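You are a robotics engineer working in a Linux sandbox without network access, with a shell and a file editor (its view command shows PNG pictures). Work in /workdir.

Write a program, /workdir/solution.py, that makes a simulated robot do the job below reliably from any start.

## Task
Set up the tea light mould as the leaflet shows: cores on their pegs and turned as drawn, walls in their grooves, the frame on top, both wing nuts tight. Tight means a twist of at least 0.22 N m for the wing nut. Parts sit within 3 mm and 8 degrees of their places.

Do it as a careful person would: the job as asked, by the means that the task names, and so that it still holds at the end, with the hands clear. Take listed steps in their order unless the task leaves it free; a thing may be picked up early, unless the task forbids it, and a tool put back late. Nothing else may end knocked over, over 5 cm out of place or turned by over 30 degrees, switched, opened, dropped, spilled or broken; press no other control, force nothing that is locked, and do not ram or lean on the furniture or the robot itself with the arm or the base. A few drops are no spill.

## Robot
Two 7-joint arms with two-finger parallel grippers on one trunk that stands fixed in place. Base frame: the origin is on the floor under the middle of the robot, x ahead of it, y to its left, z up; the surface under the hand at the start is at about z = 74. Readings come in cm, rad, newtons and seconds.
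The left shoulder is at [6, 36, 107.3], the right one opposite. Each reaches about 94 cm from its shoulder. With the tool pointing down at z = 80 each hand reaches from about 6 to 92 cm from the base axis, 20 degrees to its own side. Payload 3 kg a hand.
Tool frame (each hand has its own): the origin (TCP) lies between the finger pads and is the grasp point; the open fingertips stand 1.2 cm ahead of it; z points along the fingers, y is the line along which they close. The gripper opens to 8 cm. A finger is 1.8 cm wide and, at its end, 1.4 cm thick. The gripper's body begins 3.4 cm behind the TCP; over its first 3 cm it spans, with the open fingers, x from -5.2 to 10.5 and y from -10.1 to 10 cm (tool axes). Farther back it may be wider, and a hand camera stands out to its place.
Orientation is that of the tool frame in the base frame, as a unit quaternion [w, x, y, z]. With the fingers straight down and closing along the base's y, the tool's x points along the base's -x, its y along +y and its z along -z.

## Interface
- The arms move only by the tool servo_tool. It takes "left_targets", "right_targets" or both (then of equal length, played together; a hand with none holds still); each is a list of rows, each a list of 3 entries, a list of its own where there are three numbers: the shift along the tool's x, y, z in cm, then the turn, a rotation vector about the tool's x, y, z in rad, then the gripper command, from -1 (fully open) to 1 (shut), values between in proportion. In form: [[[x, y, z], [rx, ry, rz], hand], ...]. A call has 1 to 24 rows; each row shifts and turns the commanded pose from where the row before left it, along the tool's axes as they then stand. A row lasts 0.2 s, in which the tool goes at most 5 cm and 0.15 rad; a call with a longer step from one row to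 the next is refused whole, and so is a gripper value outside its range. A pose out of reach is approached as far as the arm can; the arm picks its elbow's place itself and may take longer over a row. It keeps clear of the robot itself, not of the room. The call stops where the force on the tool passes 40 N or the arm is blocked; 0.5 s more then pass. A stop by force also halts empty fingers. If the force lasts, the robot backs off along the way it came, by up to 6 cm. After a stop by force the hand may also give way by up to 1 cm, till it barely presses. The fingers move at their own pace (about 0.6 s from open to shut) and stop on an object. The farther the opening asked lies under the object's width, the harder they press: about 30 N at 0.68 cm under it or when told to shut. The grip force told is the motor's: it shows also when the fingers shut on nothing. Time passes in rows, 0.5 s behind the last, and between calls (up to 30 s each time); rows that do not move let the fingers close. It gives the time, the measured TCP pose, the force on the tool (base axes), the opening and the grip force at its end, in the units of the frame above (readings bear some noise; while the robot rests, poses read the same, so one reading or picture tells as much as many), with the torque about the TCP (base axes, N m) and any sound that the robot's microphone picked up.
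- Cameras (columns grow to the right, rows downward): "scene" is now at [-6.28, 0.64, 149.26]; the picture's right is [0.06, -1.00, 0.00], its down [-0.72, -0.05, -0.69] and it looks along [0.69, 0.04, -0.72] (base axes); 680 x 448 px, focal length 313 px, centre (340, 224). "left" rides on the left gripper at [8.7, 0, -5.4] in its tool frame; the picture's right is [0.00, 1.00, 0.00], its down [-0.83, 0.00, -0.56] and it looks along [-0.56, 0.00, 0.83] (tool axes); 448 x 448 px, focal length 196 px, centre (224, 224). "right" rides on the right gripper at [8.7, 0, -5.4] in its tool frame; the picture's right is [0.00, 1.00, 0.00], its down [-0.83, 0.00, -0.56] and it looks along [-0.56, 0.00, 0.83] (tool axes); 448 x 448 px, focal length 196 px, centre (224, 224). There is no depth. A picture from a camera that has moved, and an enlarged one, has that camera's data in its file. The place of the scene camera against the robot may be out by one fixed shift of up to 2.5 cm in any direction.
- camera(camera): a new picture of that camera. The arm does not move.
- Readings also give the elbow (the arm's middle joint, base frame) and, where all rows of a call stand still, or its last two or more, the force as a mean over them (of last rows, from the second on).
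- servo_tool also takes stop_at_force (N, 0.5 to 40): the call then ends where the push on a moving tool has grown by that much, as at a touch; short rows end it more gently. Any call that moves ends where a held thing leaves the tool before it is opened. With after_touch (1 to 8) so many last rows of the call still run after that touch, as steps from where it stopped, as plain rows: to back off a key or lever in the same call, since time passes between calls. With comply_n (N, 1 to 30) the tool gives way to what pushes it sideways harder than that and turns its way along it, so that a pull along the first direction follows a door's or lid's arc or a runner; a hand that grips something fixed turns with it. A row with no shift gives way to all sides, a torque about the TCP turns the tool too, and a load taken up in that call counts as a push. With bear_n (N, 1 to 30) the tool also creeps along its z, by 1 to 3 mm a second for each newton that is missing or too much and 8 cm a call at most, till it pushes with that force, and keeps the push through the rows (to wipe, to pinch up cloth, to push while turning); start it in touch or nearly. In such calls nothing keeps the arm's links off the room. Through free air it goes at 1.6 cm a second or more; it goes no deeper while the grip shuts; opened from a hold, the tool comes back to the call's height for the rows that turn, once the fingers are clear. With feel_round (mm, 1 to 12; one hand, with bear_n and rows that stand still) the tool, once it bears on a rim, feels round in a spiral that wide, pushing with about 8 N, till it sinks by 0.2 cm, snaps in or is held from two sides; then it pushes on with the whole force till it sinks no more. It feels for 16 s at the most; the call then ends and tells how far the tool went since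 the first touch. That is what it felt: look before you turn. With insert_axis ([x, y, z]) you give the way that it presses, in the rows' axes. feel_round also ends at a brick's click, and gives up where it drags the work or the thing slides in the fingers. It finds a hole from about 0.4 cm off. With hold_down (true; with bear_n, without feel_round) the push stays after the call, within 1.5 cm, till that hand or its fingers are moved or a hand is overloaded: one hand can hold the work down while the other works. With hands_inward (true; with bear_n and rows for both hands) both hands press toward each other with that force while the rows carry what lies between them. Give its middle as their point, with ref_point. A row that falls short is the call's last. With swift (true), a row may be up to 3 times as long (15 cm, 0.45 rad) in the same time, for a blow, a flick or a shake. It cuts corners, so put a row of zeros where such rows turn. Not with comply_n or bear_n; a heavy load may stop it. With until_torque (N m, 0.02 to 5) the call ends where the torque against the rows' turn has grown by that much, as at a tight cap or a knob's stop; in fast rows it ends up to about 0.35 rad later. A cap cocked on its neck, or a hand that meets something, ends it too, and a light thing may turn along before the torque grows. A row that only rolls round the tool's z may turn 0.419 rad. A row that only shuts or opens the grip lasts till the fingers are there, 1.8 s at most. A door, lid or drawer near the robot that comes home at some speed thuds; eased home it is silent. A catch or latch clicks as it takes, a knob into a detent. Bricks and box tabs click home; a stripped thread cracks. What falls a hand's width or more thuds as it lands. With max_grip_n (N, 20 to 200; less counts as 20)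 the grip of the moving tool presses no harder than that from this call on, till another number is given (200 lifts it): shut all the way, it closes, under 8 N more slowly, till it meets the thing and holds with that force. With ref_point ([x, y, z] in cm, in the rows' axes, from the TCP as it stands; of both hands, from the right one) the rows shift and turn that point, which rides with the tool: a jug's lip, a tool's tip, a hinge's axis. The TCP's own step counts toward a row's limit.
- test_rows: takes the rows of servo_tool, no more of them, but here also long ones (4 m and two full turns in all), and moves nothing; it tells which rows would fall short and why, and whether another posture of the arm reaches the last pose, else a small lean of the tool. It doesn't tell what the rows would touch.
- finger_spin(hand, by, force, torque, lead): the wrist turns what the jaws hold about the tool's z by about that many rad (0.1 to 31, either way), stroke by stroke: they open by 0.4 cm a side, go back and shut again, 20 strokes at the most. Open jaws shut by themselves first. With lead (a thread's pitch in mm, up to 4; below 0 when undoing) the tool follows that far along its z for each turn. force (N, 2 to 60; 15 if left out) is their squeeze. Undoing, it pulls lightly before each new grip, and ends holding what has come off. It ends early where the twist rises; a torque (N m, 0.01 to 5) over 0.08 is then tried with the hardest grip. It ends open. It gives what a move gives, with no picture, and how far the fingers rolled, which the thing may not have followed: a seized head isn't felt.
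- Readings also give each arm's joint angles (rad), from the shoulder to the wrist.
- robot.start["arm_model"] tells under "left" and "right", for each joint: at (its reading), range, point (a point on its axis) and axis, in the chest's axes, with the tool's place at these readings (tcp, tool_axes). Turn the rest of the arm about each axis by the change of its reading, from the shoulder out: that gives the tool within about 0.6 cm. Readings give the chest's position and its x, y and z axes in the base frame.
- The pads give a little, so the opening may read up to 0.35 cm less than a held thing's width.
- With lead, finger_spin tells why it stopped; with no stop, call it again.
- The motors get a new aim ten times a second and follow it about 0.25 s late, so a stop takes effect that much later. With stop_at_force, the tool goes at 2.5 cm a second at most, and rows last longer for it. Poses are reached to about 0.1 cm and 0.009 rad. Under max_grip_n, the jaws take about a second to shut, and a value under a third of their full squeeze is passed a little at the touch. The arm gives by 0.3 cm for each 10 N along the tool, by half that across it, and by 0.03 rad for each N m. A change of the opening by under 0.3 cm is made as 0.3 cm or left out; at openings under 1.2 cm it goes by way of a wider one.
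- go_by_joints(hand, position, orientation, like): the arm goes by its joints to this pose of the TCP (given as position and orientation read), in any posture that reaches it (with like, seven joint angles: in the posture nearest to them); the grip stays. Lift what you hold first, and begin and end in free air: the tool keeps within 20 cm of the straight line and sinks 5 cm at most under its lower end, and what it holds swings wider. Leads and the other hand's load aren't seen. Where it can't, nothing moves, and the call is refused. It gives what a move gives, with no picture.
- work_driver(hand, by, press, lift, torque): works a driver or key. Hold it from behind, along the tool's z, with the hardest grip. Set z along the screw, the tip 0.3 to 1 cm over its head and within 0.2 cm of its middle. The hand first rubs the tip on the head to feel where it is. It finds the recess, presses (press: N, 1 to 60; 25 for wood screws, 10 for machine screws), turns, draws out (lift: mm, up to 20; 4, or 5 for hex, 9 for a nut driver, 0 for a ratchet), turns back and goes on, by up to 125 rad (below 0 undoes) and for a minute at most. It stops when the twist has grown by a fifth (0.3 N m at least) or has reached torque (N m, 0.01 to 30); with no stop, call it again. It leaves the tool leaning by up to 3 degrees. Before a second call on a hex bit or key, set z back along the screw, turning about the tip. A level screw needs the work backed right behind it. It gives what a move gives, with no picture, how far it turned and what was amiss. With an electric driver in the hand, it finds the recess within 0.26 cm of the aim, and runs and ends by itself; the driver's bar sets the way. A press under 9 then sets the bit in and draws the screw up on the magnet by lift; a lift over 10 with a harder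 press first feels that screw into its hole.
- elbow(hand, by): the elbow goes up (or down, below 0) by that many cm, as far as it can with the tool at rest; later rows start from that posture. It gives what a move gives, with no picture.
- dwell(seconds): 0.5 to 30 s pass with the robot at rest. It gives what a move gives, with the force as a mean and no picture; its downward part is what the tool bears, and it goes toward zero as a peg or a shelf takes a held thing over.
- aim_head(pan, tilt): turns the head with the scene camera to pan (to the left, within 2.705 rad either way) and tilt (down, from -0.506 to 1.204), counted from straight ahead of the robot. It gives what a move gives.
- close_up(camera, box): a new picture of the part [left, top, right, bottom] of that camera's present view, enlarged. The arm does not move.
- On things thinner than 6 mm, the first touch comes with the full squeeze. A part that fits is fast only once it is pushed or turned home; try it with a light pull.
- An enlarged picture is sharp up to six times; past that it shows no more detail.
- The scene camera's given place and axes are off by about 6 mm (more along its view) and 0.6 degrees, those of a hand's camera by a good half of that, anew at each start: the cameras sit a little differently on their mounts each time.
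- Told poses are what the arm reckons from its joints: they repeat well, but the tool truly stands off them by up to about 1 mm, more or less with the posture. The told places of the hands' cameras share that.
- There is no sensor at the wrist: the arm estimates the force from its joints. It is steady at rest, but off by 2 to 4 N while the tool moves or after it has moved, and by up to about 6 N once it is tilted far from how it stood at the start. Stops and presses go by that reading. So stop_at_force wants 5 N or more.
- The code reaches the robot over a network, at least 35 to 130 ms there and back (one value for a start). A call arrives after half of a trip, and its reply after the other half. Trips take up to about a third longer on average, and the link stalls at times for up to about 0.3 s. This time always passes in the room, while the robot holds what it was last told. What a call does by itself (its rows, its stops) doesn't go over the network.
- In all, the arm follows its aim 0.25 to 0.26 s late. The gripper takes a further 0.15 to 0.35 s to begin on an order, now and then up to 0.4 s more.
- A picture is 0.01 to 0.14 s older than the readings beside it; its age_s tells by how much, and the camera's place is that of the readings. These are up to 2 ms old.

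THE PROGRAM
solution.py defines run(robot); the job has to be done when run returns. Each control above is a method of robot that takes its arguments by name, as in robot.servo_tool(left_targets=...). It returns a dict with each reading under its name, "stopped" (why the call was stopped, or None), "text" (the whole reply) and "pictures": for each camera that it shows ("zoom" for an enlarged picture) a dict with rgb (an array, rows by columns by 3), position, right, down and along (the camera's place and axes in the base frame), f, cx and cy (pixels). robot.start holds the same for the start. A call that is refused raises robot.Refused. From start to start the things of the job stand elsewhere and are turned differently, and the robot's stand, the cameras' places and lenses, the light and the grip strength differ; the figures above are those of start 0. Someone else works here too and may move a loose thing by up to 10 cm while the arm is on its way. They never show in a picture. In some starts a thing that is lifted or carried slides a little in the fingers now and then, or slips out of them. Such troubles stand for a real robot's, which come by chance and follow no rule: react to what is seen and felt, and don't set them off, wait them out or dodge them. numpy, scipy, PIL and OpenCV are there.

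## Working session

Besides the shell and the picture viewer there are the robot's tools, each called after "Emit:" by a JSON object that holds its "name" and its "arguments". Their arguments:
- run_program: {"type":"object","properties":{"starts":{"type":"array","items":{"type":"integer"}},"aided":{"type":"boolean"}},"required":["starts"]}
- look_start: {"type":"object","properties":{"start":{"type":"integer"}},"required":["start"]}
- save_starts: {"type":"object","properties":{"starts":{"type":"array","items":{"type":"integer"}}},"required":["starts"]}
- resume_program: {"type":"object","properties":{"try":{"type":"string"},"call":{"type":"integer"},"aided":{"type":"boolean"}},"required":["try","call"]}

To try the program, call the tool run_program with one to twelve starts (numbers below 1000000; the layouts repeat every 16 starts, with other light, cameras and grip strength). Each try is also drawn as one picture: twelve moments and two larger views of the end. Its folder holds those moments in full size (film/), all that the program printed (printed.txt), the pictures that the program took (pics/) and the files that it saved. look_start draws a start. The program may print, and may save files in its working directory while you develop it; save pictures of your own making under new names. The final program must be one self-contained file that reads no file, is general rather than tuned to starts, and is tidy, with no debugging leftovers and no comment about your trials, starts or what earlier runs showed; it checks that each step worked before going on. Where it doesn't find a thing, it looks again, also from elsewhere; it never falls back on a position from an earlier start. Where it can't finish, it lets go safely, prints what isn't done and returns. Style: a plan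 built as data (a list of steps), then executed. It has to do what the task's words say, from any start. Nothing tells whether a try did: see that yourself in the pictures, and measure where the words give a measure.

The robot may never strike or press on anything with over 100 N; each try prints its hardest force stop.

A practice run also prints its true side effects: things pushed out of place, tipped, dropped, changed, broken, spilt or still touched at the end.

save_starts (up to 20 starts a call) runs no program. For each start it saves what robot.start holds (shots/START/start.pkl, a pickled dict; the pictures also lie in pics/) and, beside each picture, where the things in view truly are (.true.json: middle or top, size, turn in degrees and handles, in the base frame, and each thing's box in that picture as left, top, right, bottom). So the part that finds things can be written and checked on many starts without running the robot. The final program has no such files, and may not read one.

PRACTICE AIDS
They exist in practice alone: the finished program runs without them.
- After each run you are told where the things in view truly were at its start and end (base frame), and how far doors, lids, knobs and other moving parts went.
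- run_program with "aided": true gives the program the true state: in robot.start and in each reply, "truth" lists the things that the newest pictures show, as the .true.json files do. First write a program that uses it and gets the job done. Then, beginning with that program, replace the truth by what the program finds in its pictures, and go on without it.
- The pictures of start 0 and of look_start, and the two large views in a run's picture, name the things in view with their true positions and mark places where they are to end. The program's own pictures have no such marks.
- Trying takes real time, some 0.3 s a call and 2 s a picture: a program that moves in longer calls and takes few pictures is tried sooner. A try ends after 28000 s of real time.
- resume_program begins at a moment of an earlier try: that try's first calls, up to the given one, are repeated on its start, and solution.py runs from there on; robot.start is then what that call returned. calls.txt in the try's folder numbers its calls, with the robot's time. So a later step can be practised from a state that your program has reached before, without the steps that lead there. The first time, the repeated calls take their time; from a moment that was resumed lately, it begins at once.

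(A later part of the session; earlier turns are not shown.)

Emit:
{"name": "run_program", "arguments": {"starts": [400,401,403,404,405,407,408,409,411,413,414,415]}}

```text
start 400: the program ran to its end; ended at 1518 s after 931 calls; force stops 0; side effects: none; picture: runs/046_start400/film.png
truly, at the start (base frame, cm): mould base middle [76.6, 14.8, 78.8], turned -89.0 degrees; star core middle [56.2, -14.4, 76.1], turned -103.0 degrees; heart core middle [65.1, 6.3, 76.1], turned 27.0 degrees; hexagon core middle [47.6, -16.0, 76.1], turned -161.0 degrees; grooved wall middle [72.4, 41.7, 77.0], turned 21.0 degrees; grooved wall middle [72.8, -30.7, 77.0], turned -60.0 degrees; cross wall middle [51.8, 5.0, 76.8], turned -179.0 degrees; cross wall middle [51.0, 45.6, 76.8], turned 55.0 degrees; cross wall middle [68.8, -0.5, 76.8], turned 19.0 degrees; cross wall middle [71.7, -6.7, 76.8], turned -91.0 degrees; clamp frame middle [55.7, 16.1, 75.3], turned -5.0 degrees; wing nut middle [45.7, 35.8, 75.5], turned -167.0 degrees; wing nut middle [60.6, -20.1, 75.5], turned 19.0 degrees; work board middle [63.3, 10.0, 74.4], turned -89.0 degrees
truly, at the end (base frame, cm): mould base middle [76.5, 15.0, 78.8], turned -91.0 degrees; star core middle [76.7, 21.0, 77.7], turned -90.0 degrees; heart core middle [76.5, 15.0, 77.7], turned -91.0 degrees; hexagon core middle [76.4, 9.0, 77.7], turned 89.0 degrees; grooved wall middle [79.6, 15.0, 78.1], turned 90.0 degrees; grooved wall middle [73.4, 15.0, 78.1], turned -90.0 degrees; cross wall middle [76.4, 12.0, 78.4], turned -90.0 degrees; cross wall middle [76.6, 24.0, 78.4], turned 89.0 degrees; cross wall middle [76.4, 6.0, 78.4], turned -90.0 degrees; cross wall middle [76.5, 18.0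, 78.4], turned 90.0 degrees; clamp frame middle [76.5, 15.0, 80.9], turned 90.0 degrees; wing nut middle [76.4, 3.1, 82.4], turned -29.0 degrees; wing nut middle [76.6, 26.9, 82.4], turned -137.0 degrees
The mould is set up.

start 401: the program ran to its end; ended at 1597 s after 986 calls; force stops 0; side effects: none; picture: runs/046_start401/film.png
truly, at the start (base frame, cm): mould base middle [51.2, 9.9, 78.8], turned -90.0 degrees; star core middle [60.6, 5.6, 76.1], turned -142.0 degrees; heart core middle [53.3, 38.5, 76.1], turned 87.0 degrees; hexagon core middle [54.2, -33.3, 75.3], turned -141.0 degrees; grooved wall middle [38.7, 44.6, 77.0], turned -53.0 degrees; grooved wall middle [39.9, -24.5, 77.0], turned 149.0 degrees; cross wall middle [59.3, 27.3, 76.8], turned 150.0 degrees; cross wall middle [33.1, 31.4, 76.6], turned -69.0 degrees; cross wall middle [56.0, -12.8, 76.8], turned -36.0 degrees; cross wall middle [43.8, -11.6, 76.8], turned -162.0 degrees; clamp frame middle [39.4, 9.8, 75.3], turned -90.0 degrees; wing nut middle [49.1, 50.0, 75.5], turned -30.0 degrees; wing nut middle [67.4, 1.8, 75.5], turned 110.0 degrees; work board middle [51.2, 9.9, 74.4], turned -90.0 degrees; mould leaflet middle [84.7, 6.1, 87.3], turned -96.0 degrees
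truly, at the end (base frame, cm): mould base middle [51.2, 9.8, 78.8], turned -90.0 degrees; star core middle [51.4, 15.8, 77.7], turned -90.0 degrees; heart core middle [51.2, 9.8, 77.7], turned -90.0 degrees; hexagon core middle [51.2, 3.8, 77.7], turned -90.0 degrees; grooved wall middle [54.3, 9.8, 78.1], turned 90.0 degrees; grooved wall middle [48.1, 9.8, 78.1], turned -90.0 degrees; cross wall middle [51.3, 12.8, 78.4], turned -90.0 degrees; cross wall middle [51.2, 0.8, 78.4], turned 90.0 degrees; cross wall middle [51.2, 6.8, 78.4], turned -90.0 degrees; cross wall middle [51.3, 18.8, 78.4], turned -90.0 degrees; clamp frame middle [51.2, 9.8, 80.9], turned -90.0 degrees; wing nut middle [51.2, -2.1, 82.4], turned -145.0 degrees; wing nut middle [51.2, 21.7, 82.4], turned 32.0 degrees
Trouble: the star core is not where it was.
Trouble: the grooved wall is not in its place.
The mould is set up.

start 403: the program ran to its end; ended at 1560 s after 946 calls; force stops 0; side effects: none; picture: runs/046_start403/film.png
truly, at the start (base frame, cm): mould base middle [54.8, 3.0, 78.8], turned -90.0 degrees; star core middle [65.2, -0.7, 76.1], turned -21.0 degrees; heart core middle [66.1, 20.0, 76.1], turned -89.0 degrees; hexagon core middle [42.6, -21.6, 76.1], turned 159.0 degrees; grooved wall middle [49.0, 41.9, 77.0], turned 144.0 degrees; grooved wall middle [56.5, -37.1, 77.0], turned 19.0 degrees; cross wall middle [61.0, 37.6, 76.8], turned -149.0 degrees; cross wall middle [58.1, 21.5, 76.8], turned 105.0 degrees; cross wall middle [49.6, -15.2, 76.8], turned -35.0 degrees; cross wall middle [70.0, -6.1, 76.8], turned -88.0 degrees; clamp frame middle [43.0, 2.9, 75.3], turned -90.0 degrees; wing nut middle [66.1, 29.5, 75.5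], turned 1.0 degrees; wing nut middle [57.9, -17.5, 75.5], turned -121.0 degrees; work board middle [54.8, 3.0, 74.4], turned -90.0 degrees
truly, at the end (base frame, cm): mould base middle [54.7, 3.2, 78.8], turned -91.0 degrees; star core middle [54.9, 9.2, 77.7], turned -91.0 degrees; heart core middle [54.7, 3.2, 77.7], turned -91.0 degrees; hexagon core middle [54.6, -2.9, 77.7], turned 89.0 degrees; grooved wall middle [57.8, 3.1, 78.1], turned 89.0 degrees; grooved wall middle [51.6, 3.2, 78.1], turned -91.0 degrees; cross wall middle [54.6, -5.9, 78.4], turned -91.0 degrees; cross wall middle [54.9, 12.2, 78.4], turned 89.0 degrees; cross wall middle [54.8, 6.2, 78.4], turned -91.0 degrees; cross wall middle [54.7, 0.2, 78.4], turned -91.0 degrees; clamp frame middle [54.7, 3.1, 80.9], turned -91.0 degrees; wing nut middle [54.6, -8.7, 82.4], turned 40.0 degrees; wing nut middle [54.9, 15.1, 82.4], turned -27.0 degrees
Trouble: the star core slipped out of the fingers.
Trouble: the hexagon core slipped out of the fingers.
The mould is set up.

start 404: the program ran to its end; ended at 1509 s after 945 calls; force stops 0; side effects: none; picture: runs/046_start404/film.png
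truly, at the start (base frame, cm): mould base middle [60.3, 8.6, 78.8], turned -88.0 degrees; star core middle [69.1, -29.5, 76.1], turned 158.0 degrees; heart core middle [76.4, 16.1, 76.1], turned -68.0 degrees; hexagon core middle [41.5, -7.2, 75.3], turned 91.0 degrees; grooved wall middle [67.3, 27.5, 77.0], turned 173.0 degrees; grooved wall middle [47.0, -27.5, 77.0], turned -92.0 degrees; cross wall middle [55.2, 34.0, 76.8], turned -16.0 degrees; cross wall middle [68.7, 18.5, 76.8], turned -143.0 degrees; cross wall middle [80.0, -15.0, 76.5], turned -114.0 degrees; cross wall middle [58.9, -17.2, 76.8], turned -170.0 degrees; clamp frame middle [48.5, 8.2, 75.3], turned -88.0 degrees; wing nut middle [68.3, 9.7, 75.5], turned 58.0 degrees; wing nut middle [63.3, -14.5, 75.5], turned 4.0 degrees; work board middle [60.3, 8.6, 74.4], turned -88.0 degrees; mould leaflet middle [94.8, 18.3, 87.3], turned -99.0 degrees
truly, at the end (base frame, cm): mould base middle [60.3, 8.5, 78.8], turned -88.0 degrees; star core middle [60.3, 14.5, 77.7], turned -88.0 degrees; heart core middle [60.4, 8.4, 77.7], turned -88.0 degrees; hexagon core middle [60.6, 2.5, 77.7], turned -88.0 degrees; grooved wall middle [63.4, 8.5, 78.1], turned 92.0 degrees; grooved wall middle [57.2, 8.3, 78.1], turned -88.0 degrees; cross wall middle [60.0, 17.4, 78.4], turned 92.0 degrees; cross wall middle [60.2, 11.4, 78.4], turned 92.0 degrees; cross wall middle [60.6, -0.6, 78.4], turned -88.0 degrees; cross wall middle [60.5, 5.5, 78.4], turned 92.0 degrees; clamp frame middle [60.3, 8.4, 80.9], turned -88.0 degrees; wing nut middle [59.9, 20.4, 82.4], turned 9.0 degrees; wing nut middle [60.8, -3.4, 82.4], turned 3.0 degrees
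Trouble: the fingers met something above the clamp frame.
Trouble: the wing nut is not where it was.
The mould is set up.

start 405: the program ran to its end; ended at 1602 s after 1004 calls; force stops 0; side effects: none; picture: runs/046_start405/film.png
truly, at the start (base frame, cm): mould base middle [65.6, 0.0, 78.8], turned -90.0 degrees; star core middle [77.1, -7.8, 76.1], turned -111.0 degrees; heart core middle [74.6, 8.0, 76.1], turned 1.0 degrees; hexagon core middle [69.0, -37.9, 76.1], turned 145.0 degrees; grooved wall middle [66.0, 39.1, 77.0], turned -32.0 degrees; grooved wall middle [53.7, -31.9, 77.0], turned 87.0 degrees; cross wall middle [69.1, 21.9, 76.8], turned -108.0 degrees; cross wall middle [56.1, 21.0, 76.8], turned 119.0 degrees; cross wall middle [76.0, -19.9, 76.8], turned -46.0 degrees; cross wall middle [64.3, -27.7, 76.8], turned 27.0 degrees; clamp frame middle [53.8, 0.0, 75.3], turned -90.0 degrees; wing nut middle [48.6, 22.0, 75.5], turned -52.0 degrees; wing nut middle [69.5, -28.3, 75.5], turned -117.0 degrees; work board middle [65.6, 0.0, 74.4], turned -90.0 degrees
truly, at the end (base frame, cm): mould base middle [65.6, 0.0, 78.8], turned -91.0 degrees; star core middle [65.8, 6.0, 77.7], turned -90.0 degrees; heart core middle [65.5, 0.0, 77.7], turned -91.0 degrees; hexagon core middle [65.5, -6.0, 77.7], turned -91.0 degrees; grooved wall middle [62.4, 0.1, 78.1], turned -91.0 degrees; grooved wall middle [68.6, 0.0, 78.1], turned 89.0 degrees; cross wall middle [65.7, 9.0, 78.4], turned -91.0 degrees; cross wall middle [65.6, 3.0, 78.4], turned 89.0 degrees; cross wall middle [65.5, -2.9, 78.4], turned 89.0 degrees; cross wall middle [65.4, -9.0, 78.4], turned -91.0 degrees; clamp frame middle [65.5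, 0.0, 80.9], turned -91.0 degrees; wing nut middle [65.7, 11.9, 82.4], turned 38.0 degrees; wing nut middle [65.4, -11.9, 82.4], turned 156.0 degrees
Trouble: the cross wall slipped out of the fingers.
Trouble: the wing nut slipped out of the fingers.
Trouble: the wing nut slipped out of the fingers.
The mould is set up.

start 407: the program ran to its end; ended at 1319 s after 857 calls; force stops 0; side effects: none; picture: runs/046_start407/film.png
truly, at the start (base frame, cm): mould base middle [56.2, 4.9, 78.8], turned -92.0 degrees; star core middle [38.9, -14.7, 76.1], turned -155.0 degrees; heart core middle [64.4, 44.1, 76.1], turned 151.0 degrees; hexagon core middle [64.0, -14.0, 76.1], turned 128.0 degrees; grooved wall middle [64.3, 30.8, 77.0], turned -162.0 degrees; grooved wall middle [59.1, -25.0, 77.0], turned 15.0 degrees; cross wall middle [72.1, 4.6, 76.8], turned -120.0 degrees; cross wall middle [64.5, 21.4, 76.8], turned -6.0 degrees; cross wall middle [72.1, -11.3, 76.8], turned -64.0 degrees; cross wall middle [75.0, -4.2, 74.9], turned 179.0 degrees; clamp frame middle [44.4, 5.2, 75.3], turned -92.0 degrees; wing nut middle [72.9, 14.3, 75.5], turned -99.0 degrees; wing nut middle [42.6, -29.1, 75.5], turned -85.0 degrees; work board middle [56.2, 4.9, 74.4], turned -92.0 degrees; mould leaflet middle [91.9, 12.1, 87.3], turned -103.0 degrees
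truly, at the end (base frame, cm): mould base middle [56.2, 4.9, 78.8], turned -92.0 degrees; star core middle [56.5, 10.9, 77.7], turned -92.0 degrees; heart core middle [56.2, 4.9, 77.7], turned -92.0 degrees; hexagon core middle [55.9, -1.1, 77.7], turned 88.0 degrees; grooved wall middle [59.3, 4.8, 78.1], turned 88.0 degrees; grooved wall middle [53.1, 5.0, 78.1], turned -92.0 degrees; cross wall middle [56.1, 1.9, 78.4], turned -92.0 degrees; cross wall middle [56.3, 7.9, 78.4], turned 88.0 degrees; cross wall middle [56.5, 13.9, 78.4], turned -92.0 degrees; cross wall middle [55.8, -4.1, 78.4], turned -92.0 degrees; clamp frame middle [56.1, 4.8, 80.9], turned -92.0 degrees; wing nut middle [56.6, 16.8, 82.4], turned 178.0 degrees; wing nut middle [55.7, -7.0, 82.4], turned -59.0 degrees
The mould is set up.

start 408: the program ran to its end; ended at 1733 s after 1078 calls; force stops 0; side effects: none; picture: runs/046_start408/film.png
truly, at the start (base frame, cm): mould base middle [52.9, 4.3, 78.8], turned -93.0 degrees; star core middle [34.1, -11.8, 75.9], turned 153.0 degrees; heart core middle [51.8, 23.9, 76.1], turned -133.0 degrees; hexagon core middle [56.1, -33.5, 76.1], turned -129.0 degrees; grooved wall middle [63.4, 17.8, 77.0], turned -85.0 degrees; grooved wall middle [48.0, -27.9, 77.0], turned -79.0 degrees; cross wall middle [61.0, 31.1, 76.8], turned 71.0 degrees; cross wall middle [53.2, 41.9, 76.8], turned -151.0 degrees; cross wall middle [58.4, -16.7, 76.8], turned -14.0 degrees; cross wall middle [35.8, -21.6, 76.8], turned 24.0 degrees; clamp frame middle [41.1, 5.0, 75.3], turned -93.0 degrees; wing nut middle [39.2, 38.4, 75.5], turned -40.0 degrees; wing nut middle [67.1, -1.5, 75.5], turned -85.0 degrees; work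 board middle [52.9, 4.3, 74.4], turned -93.0 degrees
truly, at the end (base frame, cm): mould base middle [52.8, 4.0, 78.8], turned -94.0 degrees; star core middle [53.4, 10.0, 77.7], turned -94.0 degrees; heart core middle [52.8, 4.0, 77.7], turned -94.0 degrees; hexagon core middle [52.5, -2.0, 77.7], turned 86.0 degrees; grooved wall middle [49.7, 4.2, 78.1], turned -94.0 degrees; grooved wall middle [55.9, 3.8, 78.1], turned 86.0 degrees; cross wall middle [52.7, 1.0, 78.4], turned -93.0 degrees; cross wall middle [53.4, 13.0, 78.4], turned 87.0 degrees; cross wall middle [53.1, 7.0, 78.4], turned 87.0 degrees; cross wall middle [52.3, -4.9, 78.4], turned 87.0 degrees; clamp frame middle [52.9, 4.0, 80.9], turned -94.0 degrees; wing nut middle [52.1, -7.9, 82.4], turned -27.0 degrees; wing nut middle [53.6, 15.9, 82.4], turned -101.0 degrees
Trouble: the wing nut is not where it was.
Trouble: the wing nut slipped out of the fingers.
The mould is set up.

start 409: the program ran to its end; ended at 1748 s after 1041 calls; force stops 0; side effects: none; picture: runs/046_start409/film.png
truly, at the start (base frame, cm): mould base middle [60.4, 8.0, 78.8], turned 63.0 degrees; star core middle [32.1, -9.5, 75.4], turned -87.0 degrees; heart core middle [37.7, 31.3, 76.1], turned -77.0 degrees; hexagon core middle [42.8, -30.0, 76.1], turned -78.0 degrees; grooved wall middle [43.3, 38.4, 77.0], turned 1.0 degrees; grooved wall middle [55.1, -21.6, 77.0], turned -13.0 degrees; cross wall middle [62.3, 40.8, 76.8], turned 177.0 degrees; cross wall middle [58.5, 34.0, 76.8], turned -117.0 degrees; cross wall middle [56.8, -31.1, 76.8], turned 60.0 degrees; cross wall middle [67.5, -8.5, 76.8], turned -88.0 degrees; clamp frame middle [39.9, 7.4, 75.3], turned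 -90.0 degrees; wing nut middle [45.3, 45.5, 75.5], turned -128.0 degrees; wing nut middle [48.0, -12.6, 75.5], turned -108.0 degrees; mould leaflet middle [83.8, 16.3, 87.3], turned -92.0 degrees; work board middle [51.7, 7.3, 74.4], turned -90.0 degrees
truly, at the end (base frame, cm): mould base middle [60.4, 7.9, 78.8], turned 63.0 degrees; star core middle [57.6, 2.7, 77.7], turned 63.0 degrees; heart core middle [60.4, 8.0, 77.7], turned 63.0 degrees; hexagon core middle [63.1, 13.3, 77.7], turned -117.0 degrees; grooved wall middle [63.2, 6.6, 78.1], turned 63.0 degrees; grooved wall middle [57.6, 9.3, 78.1], turned -117.0 degrees; cross wall middle [56.3, -0.1, 78.4], turned -116.0 degrees; cross wall middle [59.0, 5.2, 78.4], turned 64.0 degrees; cross wall middle [64.4, 16.0, 78.4], turned 64.0 degrees; cross wall middle [61.7, 10.6, 78.4], turned -116.0 degrees; clamp frame middle [60.3, 7.9, 80.9], turned -117.0 degrees; wing nut middle [55.0, -2.7, 82.4], turned -132.0 degrees; wing nut middle [65.7, 18.6, 82.4], turned -117.0 degrees
Trouble: the cross wall slipped out of the fingers.
Trouble: the cross wall slipped out of the fingers.
Trouble: the wing nut slipped out of the fingers.
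The mould is set up.

start 411: the program ran to its end; ended at 1547 s after 937 calls; force stops 0; side effects: none; picture: runs/046_start411/film.png
truly, at the start (base frame, cm): mould base middle [69.0, -0.2, 78.8], turned -83.0 degrees; star core middle [54.8, -23.4, 76.1], turned -22.0 degrees; heart core middle [64.9, 22.8, 76.1], turned -108.0 degrees; hexagon core middle [79.4, -10.1, 76.1], turned 120.0 degrees; grooved wall middle [72.3, 36.8, 77.0], turned -43.0 degrees; grooved wall middle [64.2, -29.1, 77.0], turned -118.0 degrees; cross wall middle [51.6, 16.0, 76.8], turned -124.0 degrees; cross wall middle [77.8, 14.3, 76.8], turned -14.0 degrees; cross wall middle [81.8, 4.4, 76.8], turned 13.0 degrees; cross wall middle [84.5, -20.1, 76.8], turned -144.0 degrees; clamp frame middle [56.4, -3.1, 75.3], turned -88.0 degrees; wing nut middle [48.5, 22.4, 74.6], turned -173.0 degrees; wing nut middle [74.0, -33.5, 75.5], turned 154.0 degrees; work board middle [68.1, -2.8, 74.4], turned -88.0 degrees
truly, at the end (base frame, cm): mould base middle [68.8, 0.1, 78.8], turned -84.0 degrees; star core middle [68.3, 6.0, 77.7], turned -84.0 degrees; heart core middle [68.8, 0.0, 77.7], turned -85.0 degrees; hexagon core middle [69.4, -5.9, 77.7], turned 96.0 degrees; grooved wall middle [65.7, -0.3, 78.1], turned -84.0 degrees; grooved wall middle [71.9, 0.3, 78.1], turned 96.0 degrees; cross wall middle [69.1, -2.9, 78.4], turned -84.0 degrees; cross wall middle [68.4, 3.0, 78.4], turned -84.0 degrees; cross wall middle [69.8, -8.9, 78.4], turned 96.0 degrees; cross wall middle [67.8, 9.0, 78.4], turned -85.0 degrees; clamp frame middle [68.7, 0.0, 80.9], turned -84.0 degrees; wing nut middle [70.0, -11.8, 82.4], turned 67.0 degrees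; wing nut middle [67.5, 11.9, 82.4], turned 80.0 degrees
Trouble: the star core is not where it was.
The mould is set up.

start 413: the program ran to its end; ended at 1599 s after 1027 calls; force stops 0; side effects: none; picture: runs/046_start413/film.png
truly, at the start (base frame, cm): mould base middle [53.7, -3.1, 78.8], turned -82.0 degrees; star core middle [50.7, -38.1, 76.1], turned 69.0 degrees; heart core middle [33.6, 29.2, 76.1], turned -10.0 degrees; hexagon core middle [63.2, -26.2, 76.1], turned 0.0 degrees; grooved wall middle [47.3, 36.6, 77.0], turned -32.0 degrees; grooved wall middle [43.8, -40.3, 77.0], turned -78.0 degrees; cross wall middle [64.3, 20.9, 76.8], turned 14.0 degrees; cross wall middle [53.8, 18.2, 76.8], turned -149.0 degrees; cross wall middle [65.7, -12.8, 76.8], turned 43.0 degrees; cross wall middle [56.8, -27.7, 76.8], turned -69.0 degrees; clamp frame middle [37.4, 5.2, 75.3], turned -97.0 degrees; wing nut middle [47.9, 21.8, 75.5], turned -115.0 degrees; wing nut middle [66.4, -21.6, 75.5], turned 176.0 degrees; mould leaflet middle [86.5, 9.2, 87.3], turned -77.0 degrees; work board middle [50.1, 0.2, 74.4], turned -90.0 degrees
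truly, at the end (base frame, cm): mould base middle [53.8, -3.3, 78.8], turned -83.0 degrees; star core middle [53.2, 2.6, 77.7], turned -83.0 degrees; heart core middle [53.8, -3.4, 77.7], turned -83.0 degrees; hexagon core middle [54.5, -9.3, 77.7], turned 97.0 degrees; grooved wall middle [56.8, -2.9, 78.1], turned 97.0 degrees; grooved wall middle [50.7, -3.7, 78.1], turned -83.0 degrees; cross wall middle [54.9, -12.3, 78.4], turned -83.0 degrees; cross wall middle [53.4, -0.4, 78.4], turned 97.0 degrees; cross wall middle [54.1, -6.3, 78.4], turned -83.0 degrees; cross wall middle [52.7, 5.6, 78.4], turned 97.0 degrees; clamp frame middle [53.7, -3.4, 80.9], turned -83.0 degrees; wing nut middle [55.2, -15.1, 82.4], turned 24.0 degrees; wing nut middle [52.3, 8.5, 82.4], turned -170.0 degrees
Trouble: the grooved wall is not in its place.
Trouble: the wing nut is not where it was.
The mould is set up.

start 414: the program ran to its end; ended at 1664 s after 1006 calls; force stops 0; side effects: none; picture: runs/046_start414/film.png
truly, at the start (base frame, cm): mould base middle [47.3, -9.3, 78.8], turned 87.0 degrees; star core middle [57.1, 4.4, 76.1], turned 151.0 degrees; heart core middle [40.8, 23.2, 76.1], turned 96.0 degrees; hexagon core middle [57.7, -8.3, 76.1], turned 113.0 degrees; grooved wall middle [45.4, 42.1, 77.0], turned 33.0 degrees; grooved wall middle [56.2, -33.8, 77.0], turned -81.0 degrees; cross wall middle [57.3, 40.4, 76.8], turned 175.0 degrees; cross wall middle [60.5, 18.7, 76.8], turned 129.0 degrees; cross wall middle [45.6, -28.9, 76.8], turned 116.0 degrees; cross wall middle [38.8, -35.0, 76.8], turned -151.0 degrees; clamp frame middle [34.8, 3.9, 75.3], turned -91.0 degrees; wing nut middle [59.3, 29.0, 75.5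], turned 113.0 degrees; wing nut middle [64.3, -12.8, 74.7], turned -132.0 degrees; mould leaflet middle [79.0, 15.0, 87.3], turned -82.0 degrees; work board middle [46.6, 3.6, 74.4], turned -91.0 degrees
truly, at the end (base frame, cm): mould base middle [47.1, -9.2, 78.8], turned 87.0 degrees; star core middle [46.6, -15.2, 77.7], turned 87.0 degrees; heart core middle [47.2, -9.2, 77.7], turned 87.0 degrees; hexagon core middle [47.5, -3.2, 77.7], turned 87.0 degrees; grooved wall middle [50.3, -9.3, 78.1], turned 87.0 degrees; grooved wall middle [44.1, -9.0, 78.1], turned -93.0 degrees; cross wall middle [46.6, -18.2, 78.4], turned -93.0 degrees; cross wall middle [47.0, -12.2, 78.4], turned -93.0 degrees; cross wall middle [47.4, -6.2, 78.4], turned 87.0 degrees; cross wall middle [47.7, -0.2, 78.4], turned 87.0 degrees; clamp frame middle [47.1, -9.2, 80.9], turned -93.0 degrees; wing nut middle [46.4, -21.1, 82.4], turned -8.0 degrees; wing nut middle [47.8, 2.7, 82.4], turned -15.0 degrees
Trouble: the star core is not where it was.
Trouble: the cross wall is not where it was.
Trouble: the wing nut is not where it was.
The mould is set up.

start 415: the program ran to its end; ended at 1783 s after 1126 calls; force stops 0; side effects: none; picture: runs/046_start415/film.png
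truly, at the start (base frame, cm): mould base middle [61.6, 4.3, 78.8], turned -92.0 degrees; star core middle [44.5, -26.1, 76.1], turned 20.0 degrees; heart core middle [62.9, 43.0, 76.1], turned 148.0 degrees; hexagon core middle [57.1, -19.5, 76.1], turned -65.0 degrees; grooved wall middle [71.2, 30.0, 77.0], turned -165.0 degrees; grooved wall middle [62.8, -35.7, 77.0], turned 103.0 degrees; cross wall middle [71.5, 2.5, 76.8], turned -177.0 degrees; cross wall middle [78.0, 0.5, 76.8], turned -8.0 degrees; cross wall middle [74.0, -6.8, 76.8], turned -120.0 degrees; cross wall middle [73.3, -30.0, 76.8], turned 37.0 degrees; clamp frame middle [49.8, 4.7, 75.3], turned -92.0 degrees; wing nut middle [54.1, 27.9, 75.5], turned 53.0 degrees; wing nut middle [79.1, -15.8, 74.7], turned 157.0 degrees; work board middle [61.6, 4.3, 74.4], turned -92.0 degrees
truly, at the end (base frame, cm): mould base middle [61.5, 4.2, 78.8], turned -91.0 degrees; star core middle [61.9, 10.2, 77.7], turned -91.0 degrees; heart core middle [61.6, 4.2, 77.7], turned -92.0 degrees; hexagon core middle [61.4, -1.8, 77.7], turned 88.0 degrees; grooved wall middle [64.6, 4.1, 78.1], turned 89.0 degrees; grooved wall middle [58.4, 4.3, 78.1], turned -91.0 degrees; cross wall middle [61.5, 1.2, 78.4], turned 89.0 degrees; cross wall middle [61.3, -4.8, 78.4], turned -91.0 degrees; cross wall middle [61.6, 7.2, 78.4], turned -91.0 degrees; cross wall middle [61.8, 13.2, 78.4], turned -91.0 degrees; clamp frame middle [61.6, 4.2, 80.9], turned -91.0 degrees; wing nut middle [61.8, 16.1, 82.4], turned 72.0 degrees; wing nut middle [61.2, -7.7, 82.4], turned -128.0 degrees
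The mould is set up.
```

```bash
cd /workdir; md5sum solution.py; ls runs/046_start409 runs/046_start409/film | head -30; tail -32 runs/046_start409/calls.txt | cut -c1-260
```

```text
efb9d8b05506f7b8144c56e93f77e39e  solution.py
runs/046_start409:
calls.txt
film
film.png
pics
printed.txt
solution.py

runs/046_start409/film:
00_0s.png
01_57s.png
02_106s.png
03_173s.png
04_274s.png
05_382s.png
06_602s.png
07_852s.png
08_1053s.png
09_1236s.png
10_1528s.png
11_1748s.png
1010 1682.5 s servo_tool
1011 1684.8 s servo_tool
1012 1687.1 s servo_tool
1013 1689.5 s servo_tool
1014 1694.5 s servo_tool
1015 1696.1 s servo_tool
1016 1698.4 s servo_tool
1017 1700.8 s servo_tool
1018 1705.6 s servo_tool
1019 1707.4 s servo_tool
1020 1709.6 s servo_tool
1021 1712.0 s servo_tool
1022 1714.9 s servo_tool
1023 1716.3 s servo_tool
1024 1717.6 s servo_tool
1025 1718.4 s servo_tool
1026 1720.0 s servo_tool
1027 1721.2 s servo_tool
1028 1722.0 s servo_tool
1029 1723.8 s go_by_joints
1030 1723.9 s test_rows
1031 1729.4 s servo_tool
1032 1733.0 s servo_tool
1033 1734.3 s go_by_joints
1034 1734.5 s test_rows
1035 1737.5 s servo_tool
1036 1737.7 s close_up
1037 1737.9 s test_rows
1038 1740.9 s servo_tool
1039 1741.0 s close_up
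1040 1744.9 s test_rows
1041 1747.5 s servo_tool
```

View /workdir/runs/046_start409/film.png

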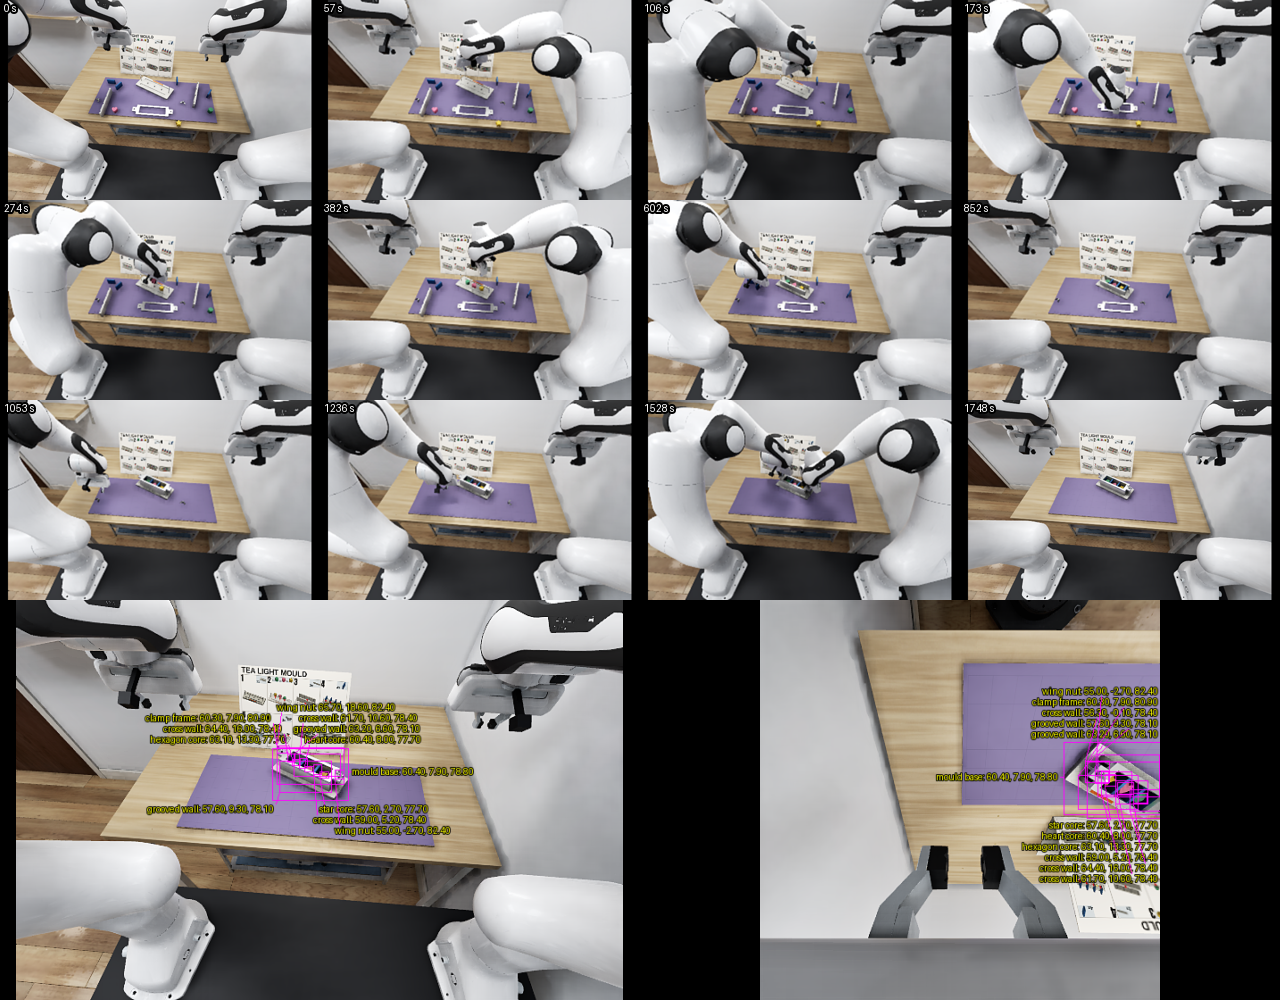

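```bash
cd /workdir; cat > /tmp/chk.py <<'E'
import numpy as np
# order: base, star, heart, hexagon, 2 walls, 4 cross, frame, 2 nuts (x y z yaw), copied from the reported end states
D={
400:"76.5 15.0 78.8 -91|76.7 21.0 77.7 -90|76.5 15.0 77.7 -91|76.4 9.0 77.7 89|79.6 15.0 78.1 90|73.4 15.0 78.1 -90|76.4 12.0 78.4 -90|76.6 24.0 78.4 89|76.4 6.0 78.4 -90|76.5 18.0 78.4 90|76.5 15.0 80.9 90|76.4 3.1 82.4 0|76.6 26.9 82.4 0",
401:"51.2 9.8 78.8 -90|51.4 15.8 77.7 -90|51.2 9.8 77.7 -90|51.2 3.8 77.7 -90|54.3 9.8 78.1 90|48.1 9.8 78.1 -90|51.3 12.8 78.4 -90|51.2 0.8 78.4 90|51.2 6.8 78.4 -90|51.3 18.8 78.4 -90|51.2 9.8 80.9 -90|51.2 -2.1 82.4 0|51.2 21.7 82.4 0",
403:"54.7 3.2 78.8 -91|54.9 9.2 77.7 -91|54.7 3.2 77.7 -91|54.6 -2.9 77.7 89|57.8 3.1 78.1 89|51.6 3.2 78.1 -91|54.6 -5.9 78.4 -91|54.9 12.2 78.4 89|54.8 6.2 78.4 -91|54.7 0.2 78.4 -91|54.7 3.1 80.9 -91|54.6 -8.7 82.4 0|54.9 15.1 82.4 0",
404:"60.3 8.5 78.8 -88|60.3 14.5 77.7 -88|60.4 8.4 77.7 -88|60.6 2.5 77.7 -88|63.4 8.5 78.1 92|57.2 8.3 78.1 -88|60.0 17.4 78.4 92|60.2 11.4 78.4 92|60.6 -0.6 78.4 -88|60.5 5.5 78.4 92|60.3 8.4 80.9 -88|59.9 20.4 82.4 0|60.8 -3.4 82.4 0",
405:"65.6 0.0 78.8 -91|65.8 6.0 77.7 -90|65.5 0.0 77.7 -91|65.5 -6.0 77.7 -91|62.4 0.1 78.1 -91|68.6 0.0 78.1 89|65.7 9.0 78.4 -91|65.6 3.0 78.4 89|65.5 -2.9 78.4 89|65.4 -9.0 78.4 -91|65.5 0.0 80.9 -91|65.7 11.9 82.4 0|65.4 -11.9 82.4 0",
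407:"56.2 4.9 78.8 -92|56.5 10.9 77.7 -92|56.2 4.9 77.7 -92|55.9 -1.1 77.7 88|59.3 4.8 78.1 88|53.1 5.0 78.1 -92|56.1 1.9 78.4 -92|56.3 7.9 78.4 88|56.5 13.9 78.4 -92|55.8 -4.1 78.4 -92|56.1 4.8 80.9 -92|56.6 16.8 82.4 0|55.7 -7.0 82.4 0",
408:"52.8 4.0 78.8 -94|53.4 10.0 77.7 -94|52.8 4.0 77.7 -94|52.5 -2.0 77.7 86|49.7 4.2 78.1 -94|55.9 3.8 78.1 86|52.7 1.0 78.4 -93|53.4 13.0 78.4 87|53.1 7.0 78.4 87|52.3 -4.9 78.4 87|52.9 4.0 80.9 -94|52.1 -7.9 82.4 0|53.6 15.9 82.4 0",
409:"60.4 7.9 78.8 63|57.6 2.7 77.7 63|60.4 8.0 77.7 63|63.1 13.3 77.7 -117|63.2 6.6 78.1 63|57.6 9.3 78.1 -117|56.3 -0.1 78.4 -116|59.0 5.2 78.4 64|64.4 16.0 78.4 64|61.7 10.6 78.4 -116|60.3 7.9 80.9 -117|55.0 -2.7 82.4 0|65.7 18.6 82.4 0",
411:"68.8 0.1 78.8 -84|68.3 6.0 77.7 -84|68.8 0.0 77.7 -85|69.4 -5.9 77.7 96|65.7 -0.3 78.1 -84|71.9 0.3 78.1 96|69.1 -2.9 78.4 -84|68.4 3.0 78.4 -84|69.8 -8.9 78.4 96|67.8 9.0 78.4 -85|68.7 0.0 80.9 -84|70.0 -11.8 82.4 0|67.5 11.9 82.4 0",
413:"53.8 -3.3 78.8 -83|53.2 2.6 77.7 -83|53.8 -3.4 77.7 -83|54.5 -9.3 77.7 97|56.8 -2.9 78.1 97|50.7 -3.7 78.1 -83|54.9 -12.3 78.4 -83|53.4 -0.4 78.4 97|54.1 -6.3 78.4 -83|52.7 5.6 78.4 97|53.7 -3.4 80.9 -83|55.2 -15.1 82.4 0|52.3 8.5 82.4 0",
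414:"47.1 -9.2 78.8 87|46.6 -15.2 77.7 87|47.2 -9.2 77.7 87|47.5 -3.2 77.7 87|50.3 -9.3 78.1 87|44.1 -9.0 78.1 -93|46.6 -18.2 78.4 -93|47.0 -12.2 78.4 -93|47.4 -6.2 78.4 87|47.7 -0.2 78.4 87|47.1 -9.2 80.9 -93|46.4 -21.1 82.4 0|47.8 2.7 82.4 0",
415:"61.5 4.2 78.8 -91|61.9 10.2 77.7 -91|61.6 4.2 77.7 -92|61.4 -1.8 77.7 88|64.6 4.1 78.1 89|58.4 4.3 78.1 -91|61.5 1.2 78.4 89|61.3 -4.8 78.4 -91|61.6 7.2 78.4 -91|61.8 13.2 78.4 -91|61.6 4.2 80.9 -91|61.8 16.1 82.4 0|61.2 -7.7 82.4 0"}
seats=[[(-6,.165,77.75,0)],[(0,0,77.75,0)],[(6,0,77.75,0)]]+[[(0,3.1,78.15,180),(0,-3.1,78.15,0)]]*2+[[(x,0,78.4,0) for x in(-9,-3,3,9)]]*4+[[(0,0,80.9,0)]]+[[(x,0,82.42,0) for x in(-11.95,11.95)]]*2
sym=[360,360,180,360,360,180,180,180,180,180,None,None]
for s,t in D.items():
    r=np.array([p.split() for p in t.split('|')],float); b=r[0]; a=np.radians(b[3]); R=np.array([[np.cos(a),np.sin(a)],[-np.sin(a),np.cos(a)]])
    dm=am=0; used=set()
    for i,(p,ss,m) in enumerate(zip(r[1:],seats,sym)):
        l=np.r_[R@(p[:2]-b[:2]),p[2]]; q=min(ss,key=lambda q:np.linalg.norm(l-q[:3])); used.add(q)
        dm=max(dm,np.linalg.norm(l-q[:3]))
        if m: am=max(am,abs((p[3]-b[3]-q[3]+m/2)%m-m/2))
    print(s,'seats filled',len(used),'worst offset %.1f mm'%(10*dm),'worst turn %.0f deg'%am)
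E
python3 /tmp/chk.py; for r in runs/043_* runs/044_* runs/045_*; do echo $r $(grep "stroke.*torque" $r/log.txt | tail -2 | sed -E 's/.*stroke (left|right) (h[^ ]+) came ([0-9.-]+)[^[]*(\[[^]]*\]).*/\1 came \3 \4;/'); done; cat runs/046_*/printed.txt | sort | uniq -c
```

```text
400 seats filled 12 worst offset 1.2 mm worst turn 1 deg
401 seats filled 12 worst offset 1.0 mm worst turn 0 deg
403 seats filled 12 worst offset 1.2 mm worst turn 0 deg
404 seats filled 12 worst offset 1.5 mm worst turn 0 deg
405 seats filled 12 worst offset 1.2 mm worst turn 1 deg
407 seats filled 12 worst offset 1.4 mm worst turn 0 deg
408 seats filled 12 worst offset 1.5 mm worst turn 1 deg
409 seats filled 12 worst offset 1.4 mm worst turn 1 deg
411 seats filled 12 worst offset 1.4 mm worst turn 1 deg
413 seats filled 12 worst offset 1.4 mm worst turn 0 deg
414 seats filled 12 worst offset 1.4 mm worst turn 0 deg
415 seats filled 12 worst offset 1.4 mm worst turn 1 deg
runs/043_start304 left came 2.24 [-0.18, 0.13, -0.03]; right came 0.20 [0.31, 0.2, 0.12];
runs/043_start305 left came 1.74 [0.29, -0.07, 0.07]; right came 0.29 [0.05, 0.21, 0.36];
runs/043_start306 left came 2.00 [0.02, -0.04, 0.12]; right came 0.22 [0.2, 0.0, 0.25];
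runs/043_start307 right came 1.78 [-0.32, -0.18, 0.32]; left came 0.26 [0.06, 0.12, 0.53];
runs/043_start308 left came 1.98 [-0.28, -0.1, 0.25]; right came 0.44 [0.05, -0.13, 0.38];
runs/043_start310 right came 2.01 [-0.14, 0.03, 0.38]; left came 0.20 [-0.02, -0.04, 0.12];
runs/043_start311 left came 1.88 [0.09, -0.12, 0.17]; right came 0.55 [0.24, -0.07, -0.06];
runs/043_start313 right came 1.86 [0.03, -0.16, 0.26]; left came 0.24 [0.11, -0.14, 0.08];
runs/043_start314 left came 1.77 [0.12, 0.0, -0.06]; right came 0.27 [0.15, 0.05, 0.13];
runs/043_start315
runs/043_start316 left came 1.82 [-0.3, 0.07, 0.12]; right came 0.52 [-0.12, 0.06, 0.39];
runs/043_start319 right came 1.88 [-0.2, -0.24, 0.04]; left came 0.20 [0.28, 0.09, 0.17];
runs/044_start315 right came 2.04 [0.04, -0.2, 0.29]; left came 0.21 [-0.16, 0.04, 0.32];
runs/045_start315 right came 1.97 [-0.1, -0.12, 0.21]; left came 0.43 [-0.24, 0.07, 0.51];
     12 The mould is set up.
      1 Trouble: the cross wall is not where it was.
      3 Trouble: the cross wall slipped out of the fingers.
      1 Trouble: the fingers met something above the clamp frame.
      2 Trouble: the grooved wall is not in its place.
      1 Trouble: the hexagon core slipped out of the fingers.
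      3 Trouble: the star core is not where it was.
      1 Trouble: the star core slipped out of the fingers.
      4 Trouble: the wing nut is not where it was.
      4 Trouble: the wing nut slipped out of the fingers.
```

```bash
cd /workdir; cmp solution.py final_v2.py; cat > solution.py <<'E'
import numpy as np
from scipy.spatial.transform import Rotation


def run(robot):
    def rot(r, side):
        w, x, y, z = r[side + "_orientation"]
        return Rotation.from_quat([x, y, z, w])

    print("gaps", robot.start["left_finger_gap"], robot.start["right_finger_gap"])
    for side in ("left", "right"):
        first = rot(robot.start, side)

        def step(by):
            rows = [[[0, 0, 0], [0, 0, by], 1.0]] + [[[0, 0, 0], [0, 0, 0], 1.0]] * 2
            r = robot.servo_tool(**{side + "_targets": rows})
            return (first.inv() * rot(r, side)).as_rotvec()[2], r[side + "_ft_torque"][2]

        slack = [step(-0.02) for _ in range(5)]
        zero = np.mean([t for _, t in slack[2:]])
        print(side, "slack", " ".join("%.3f:%.2f" % v for v in slack))
        on = []
        while len(on) < 40 and (not on or abs(on[-1][1] - zero) < 0.45):
            on.append(step(0.012))
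        print(side, "tighter", " ".join("%.3f:%.2f" % (a, t - zero) for a, t in on))
        print(side, "undo", " ".join("%.2f:%.2f" % (a, t - zero) for a, t in [step(-0.03) for _ in range(45)]))
        for _ in range(45):
            a, t = step(0.03)
            if abs(t - zero) > 0.6:
                break
E
```

```text
(no output)
```

Emit:
{"name": "resume_program", "arguments": {"try": "046_start409", "call": 1022}}

```text
start 409: the program ran to its end; ended at 1963 s after 202 calls; force stops 0; side effects: tea nut1 is still touched; tea nut2 is still touched; picture: runs/047_start409/film.png
truly, at the start (base frame, cm): mould base middle [60.4, 8.0, 78.8], turned 63.0 degrees; star core middle [32.1, -9.5, 75.4], turned -87.0 degrees; heart core middle [37.7, 31.3, 76.1], turned -77.0 degrees; hexagon core middle [42.8, -30.0, 76.1], turned -78.0 degrees; grooved wall middle [43.3, 38.4, 77.0], turned 1.0 degrees; grooved wall middle [55.1, -21.6, 77.0], turned -13.0 degrees; cross wall middle [62.3, 40.8, 76.8], turned 177.0 degrees; cross wall middle [58.5, 34.0, 76.8], turned -117.0 degrees; cross wall middle [56.8, -31.1, 76.8], turned 60.0 degrees; cross wall middle [67.5, -8.5, 76.8], turned -88.0 degrees; clamp frame middle [39.9, 7.4, 75.3], turned -90.0 degrees; wing nut middle [45.3, 45.5, 75.5], turned -128.0 degrees; wing nut middle [48.0, -12.6, 75.5], turned -108.0 degrees; mould leaflet middle [83.8, 16.3, 87.3], turned -92.0 degrees; work board middle [51.7, 7.3, 74.4], turned -90.0 degrees
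truly, at the end (base frame, cm): mould base middle [60.3, 7.9, 78.8], turned 63.0 degrees; star core middle [57.5, 2.7, 77.7], turned 63.0 degrees; heart core middle [60.4, 8.0, 77.7], turned 63.0 degrees; hexagon core middle [63.1, 13.3, 77.7], turned -117.0 degrees; grooved wall middle [63.1, 6.5, 78.1], turned 63.0 degrees; grooved wall middle [57.6, 9.3, 78.1], turned -117.0 degrees; cross wall middle [56.3, -0.1, 78.4], turned -116.0 degrees; cross wall middle [59.0, 5.2, 78.4], turned 64.0 degrees; cross wall middle [64.4, 16.0, 78.4], turned 63.0 degrees; cross wall middle [61.7, 10.6, 78.4], turned -116.0 degrees; clamp frame middle [60.3, 7.9, 80.9], turned -117.0 degrees; wing nut middle [54.9, -2.7, 82.4], turned -132.0 degrees; work board middle [51.8, 7.3, 74.4], turned -90.0 degrees; mould leaflet middle [83.8, 16.3, 87.3], turned -92.0 degrees
gaps 1.33 1.34
left slack -0.017:0.09 -0.036:-0.04 -0.053:-0.07 -0.072:-0.06 -0.094:-0.05
left tighter -0.087:0.28 -0.078:0.28 -0.063:0.30 -0.055:0.35 -0.042:0.27 -0.030:0.40 -0.019:0.30 -0.011:0.36 -0.003:0.37 0.015:0.48
left undo -0.00:0.23 -0.03:0.19 -0.06:0.08 -0.09:0.05 -0.12:-0.12 -0.15:-0.17 -0.18:-0.25 -0.21:-0.35 -0.24:-0.30 -0.27:-0.42 -0.30:-0.42 -0.33:-0.44 -0.36:-0.43 -0.39:-0.33 -0.42:-0.37 -0.45:-0.30 -0.48:-0.33 -0.51:-0.27 -0.54:-0.25 -0.57:-0.26 -0.60:-0.27 -0.63:-0.25 -0.66:-0.18 -0.69:-0.13 -0.73:-0.12 -0.76:-0.01 -0.79:-0.03 -0.82:0.14 -0.84:0.09 -0.87:-0.05 -0.90:-0.03 -0.93:-0.04 -0.96:-0.17 -0.99:-0.20 -1.01:-0.42 -1.04:-0.45 -1.07:-0.43 -1.10:-0.39 -1.13:-0.41 -1.16:-0.48 -1.19:-0.37 -1.22:-0.35 -1.25:-0.38 -1.29:-0.37 -1.32:-0.33
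right slack -0.018:0.06 -0.037:-0.06 -0.053:-0.05 -0.071:-0.01 -0.092:-0.19
right tighter -0.086:0.11 -0.076:0.26 -0.063:0.17 -0.053:0.18 -0.039:0.12 -0.031:0.33 -0.018:0.20 -0.006:0.23 0.004:0.33 0.014:0.37 0.022:0.42 0.035:0.44 0.049:0.37 0.057:0.42 0.073:0.46
right undo 0.05:0.40 0.02:0.28 -0.01:0.17 -0.03:0.05 -0.07:-0.07 -0.09:-0.09 -0.12:-0.44 -0.15:-0.22 -0.18:-0.17 -0.21:-0.15 -0.24:-0.12 -0.27:-0.05 -0.30:-0.04 -0.33:-0.30 -0.36:-0.13 -0.39:-0.04 -0.42:-0.12 -0.45:0.00 -0.49:0.00 -0.51:0.04 -0.55:0.02 -0.57:-0.13 -0.60:0.00 -0.63:-0.11 -0.66:-0.09 -0.70:-0.10 -0.73:0.03 -0.76:0.15 -0.79:0.07 -0.81:-0.04 -0.84:-0.02 -0.88:-0.04 -0.90:0.05 -0.93:-0.03 -0.96:-0.19 -0.99:-0.17 -1.01:-0.23 -1.04:-0.16 -1.08:-0.29 -1.10:-0.37 -1.14:-0.44 -1.17:-0.41 -1.20:-0.40 -1.23:-0.16 -1.26:-0.39
```

```bash
cd /workdir; cp solution.py probe_torque.py; cp final_v2.py solution.py; md5sum solution.py runs/046_start409/solution.py
```

```text
efb9d8b05506f7b8144c56e93f77e39e  solution.py
efb9d8b05506f7b8144c56e93f77e39e  runs/046_start409/solution.py
```

```bash
cd /workdir; cat > solution.py <<'E'
import numpy as np
from scipy.spatial.transform import Rotation


def run(robot):
    def rot(r, side):
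        w, x, y, z = r[side + "_orientation"]
        return Rotation.from_quat([x, y, z, w])

    for side in ("left", "right"):
        first = rot(robot.start, side)

        def step(by):
            rows = [[[0, 0, 0], [0, 0, by], 1.0]] + [[[0, 0, 0], [0, 0, 0], 1.0]] * 2
            r = robot.servo_tool(**{side + "_targets": rows})
            return (first.inv() * rot(r, side)).as_rotvec()[2], r[side + "_ft_torque"][2], r[side + "_finger_gap"], r[side + "_grasp_force"]

        for _ in range(4):
            step(-0.06)
        on = []
        while len(on) < 22 and (not on or on[-1][1] < 0.8):
            on.append(step(0.025))
        print(side, "angle:torque:gap", " ".join("%.2f:%.2f:%.2f" % v[:3] for v in on), "grip", on[-1][3])
        step(-0.12)
    for rows in ([[[0, 0, 0], [0, 0, 0], -0.3]] * 4, [[[0, 0, -2], [0, 0, 0], -0.3]] * 6):
        robot.servo_tool(left_targets=rows, right_targets=rows)
E
```

```text
(no output)
```

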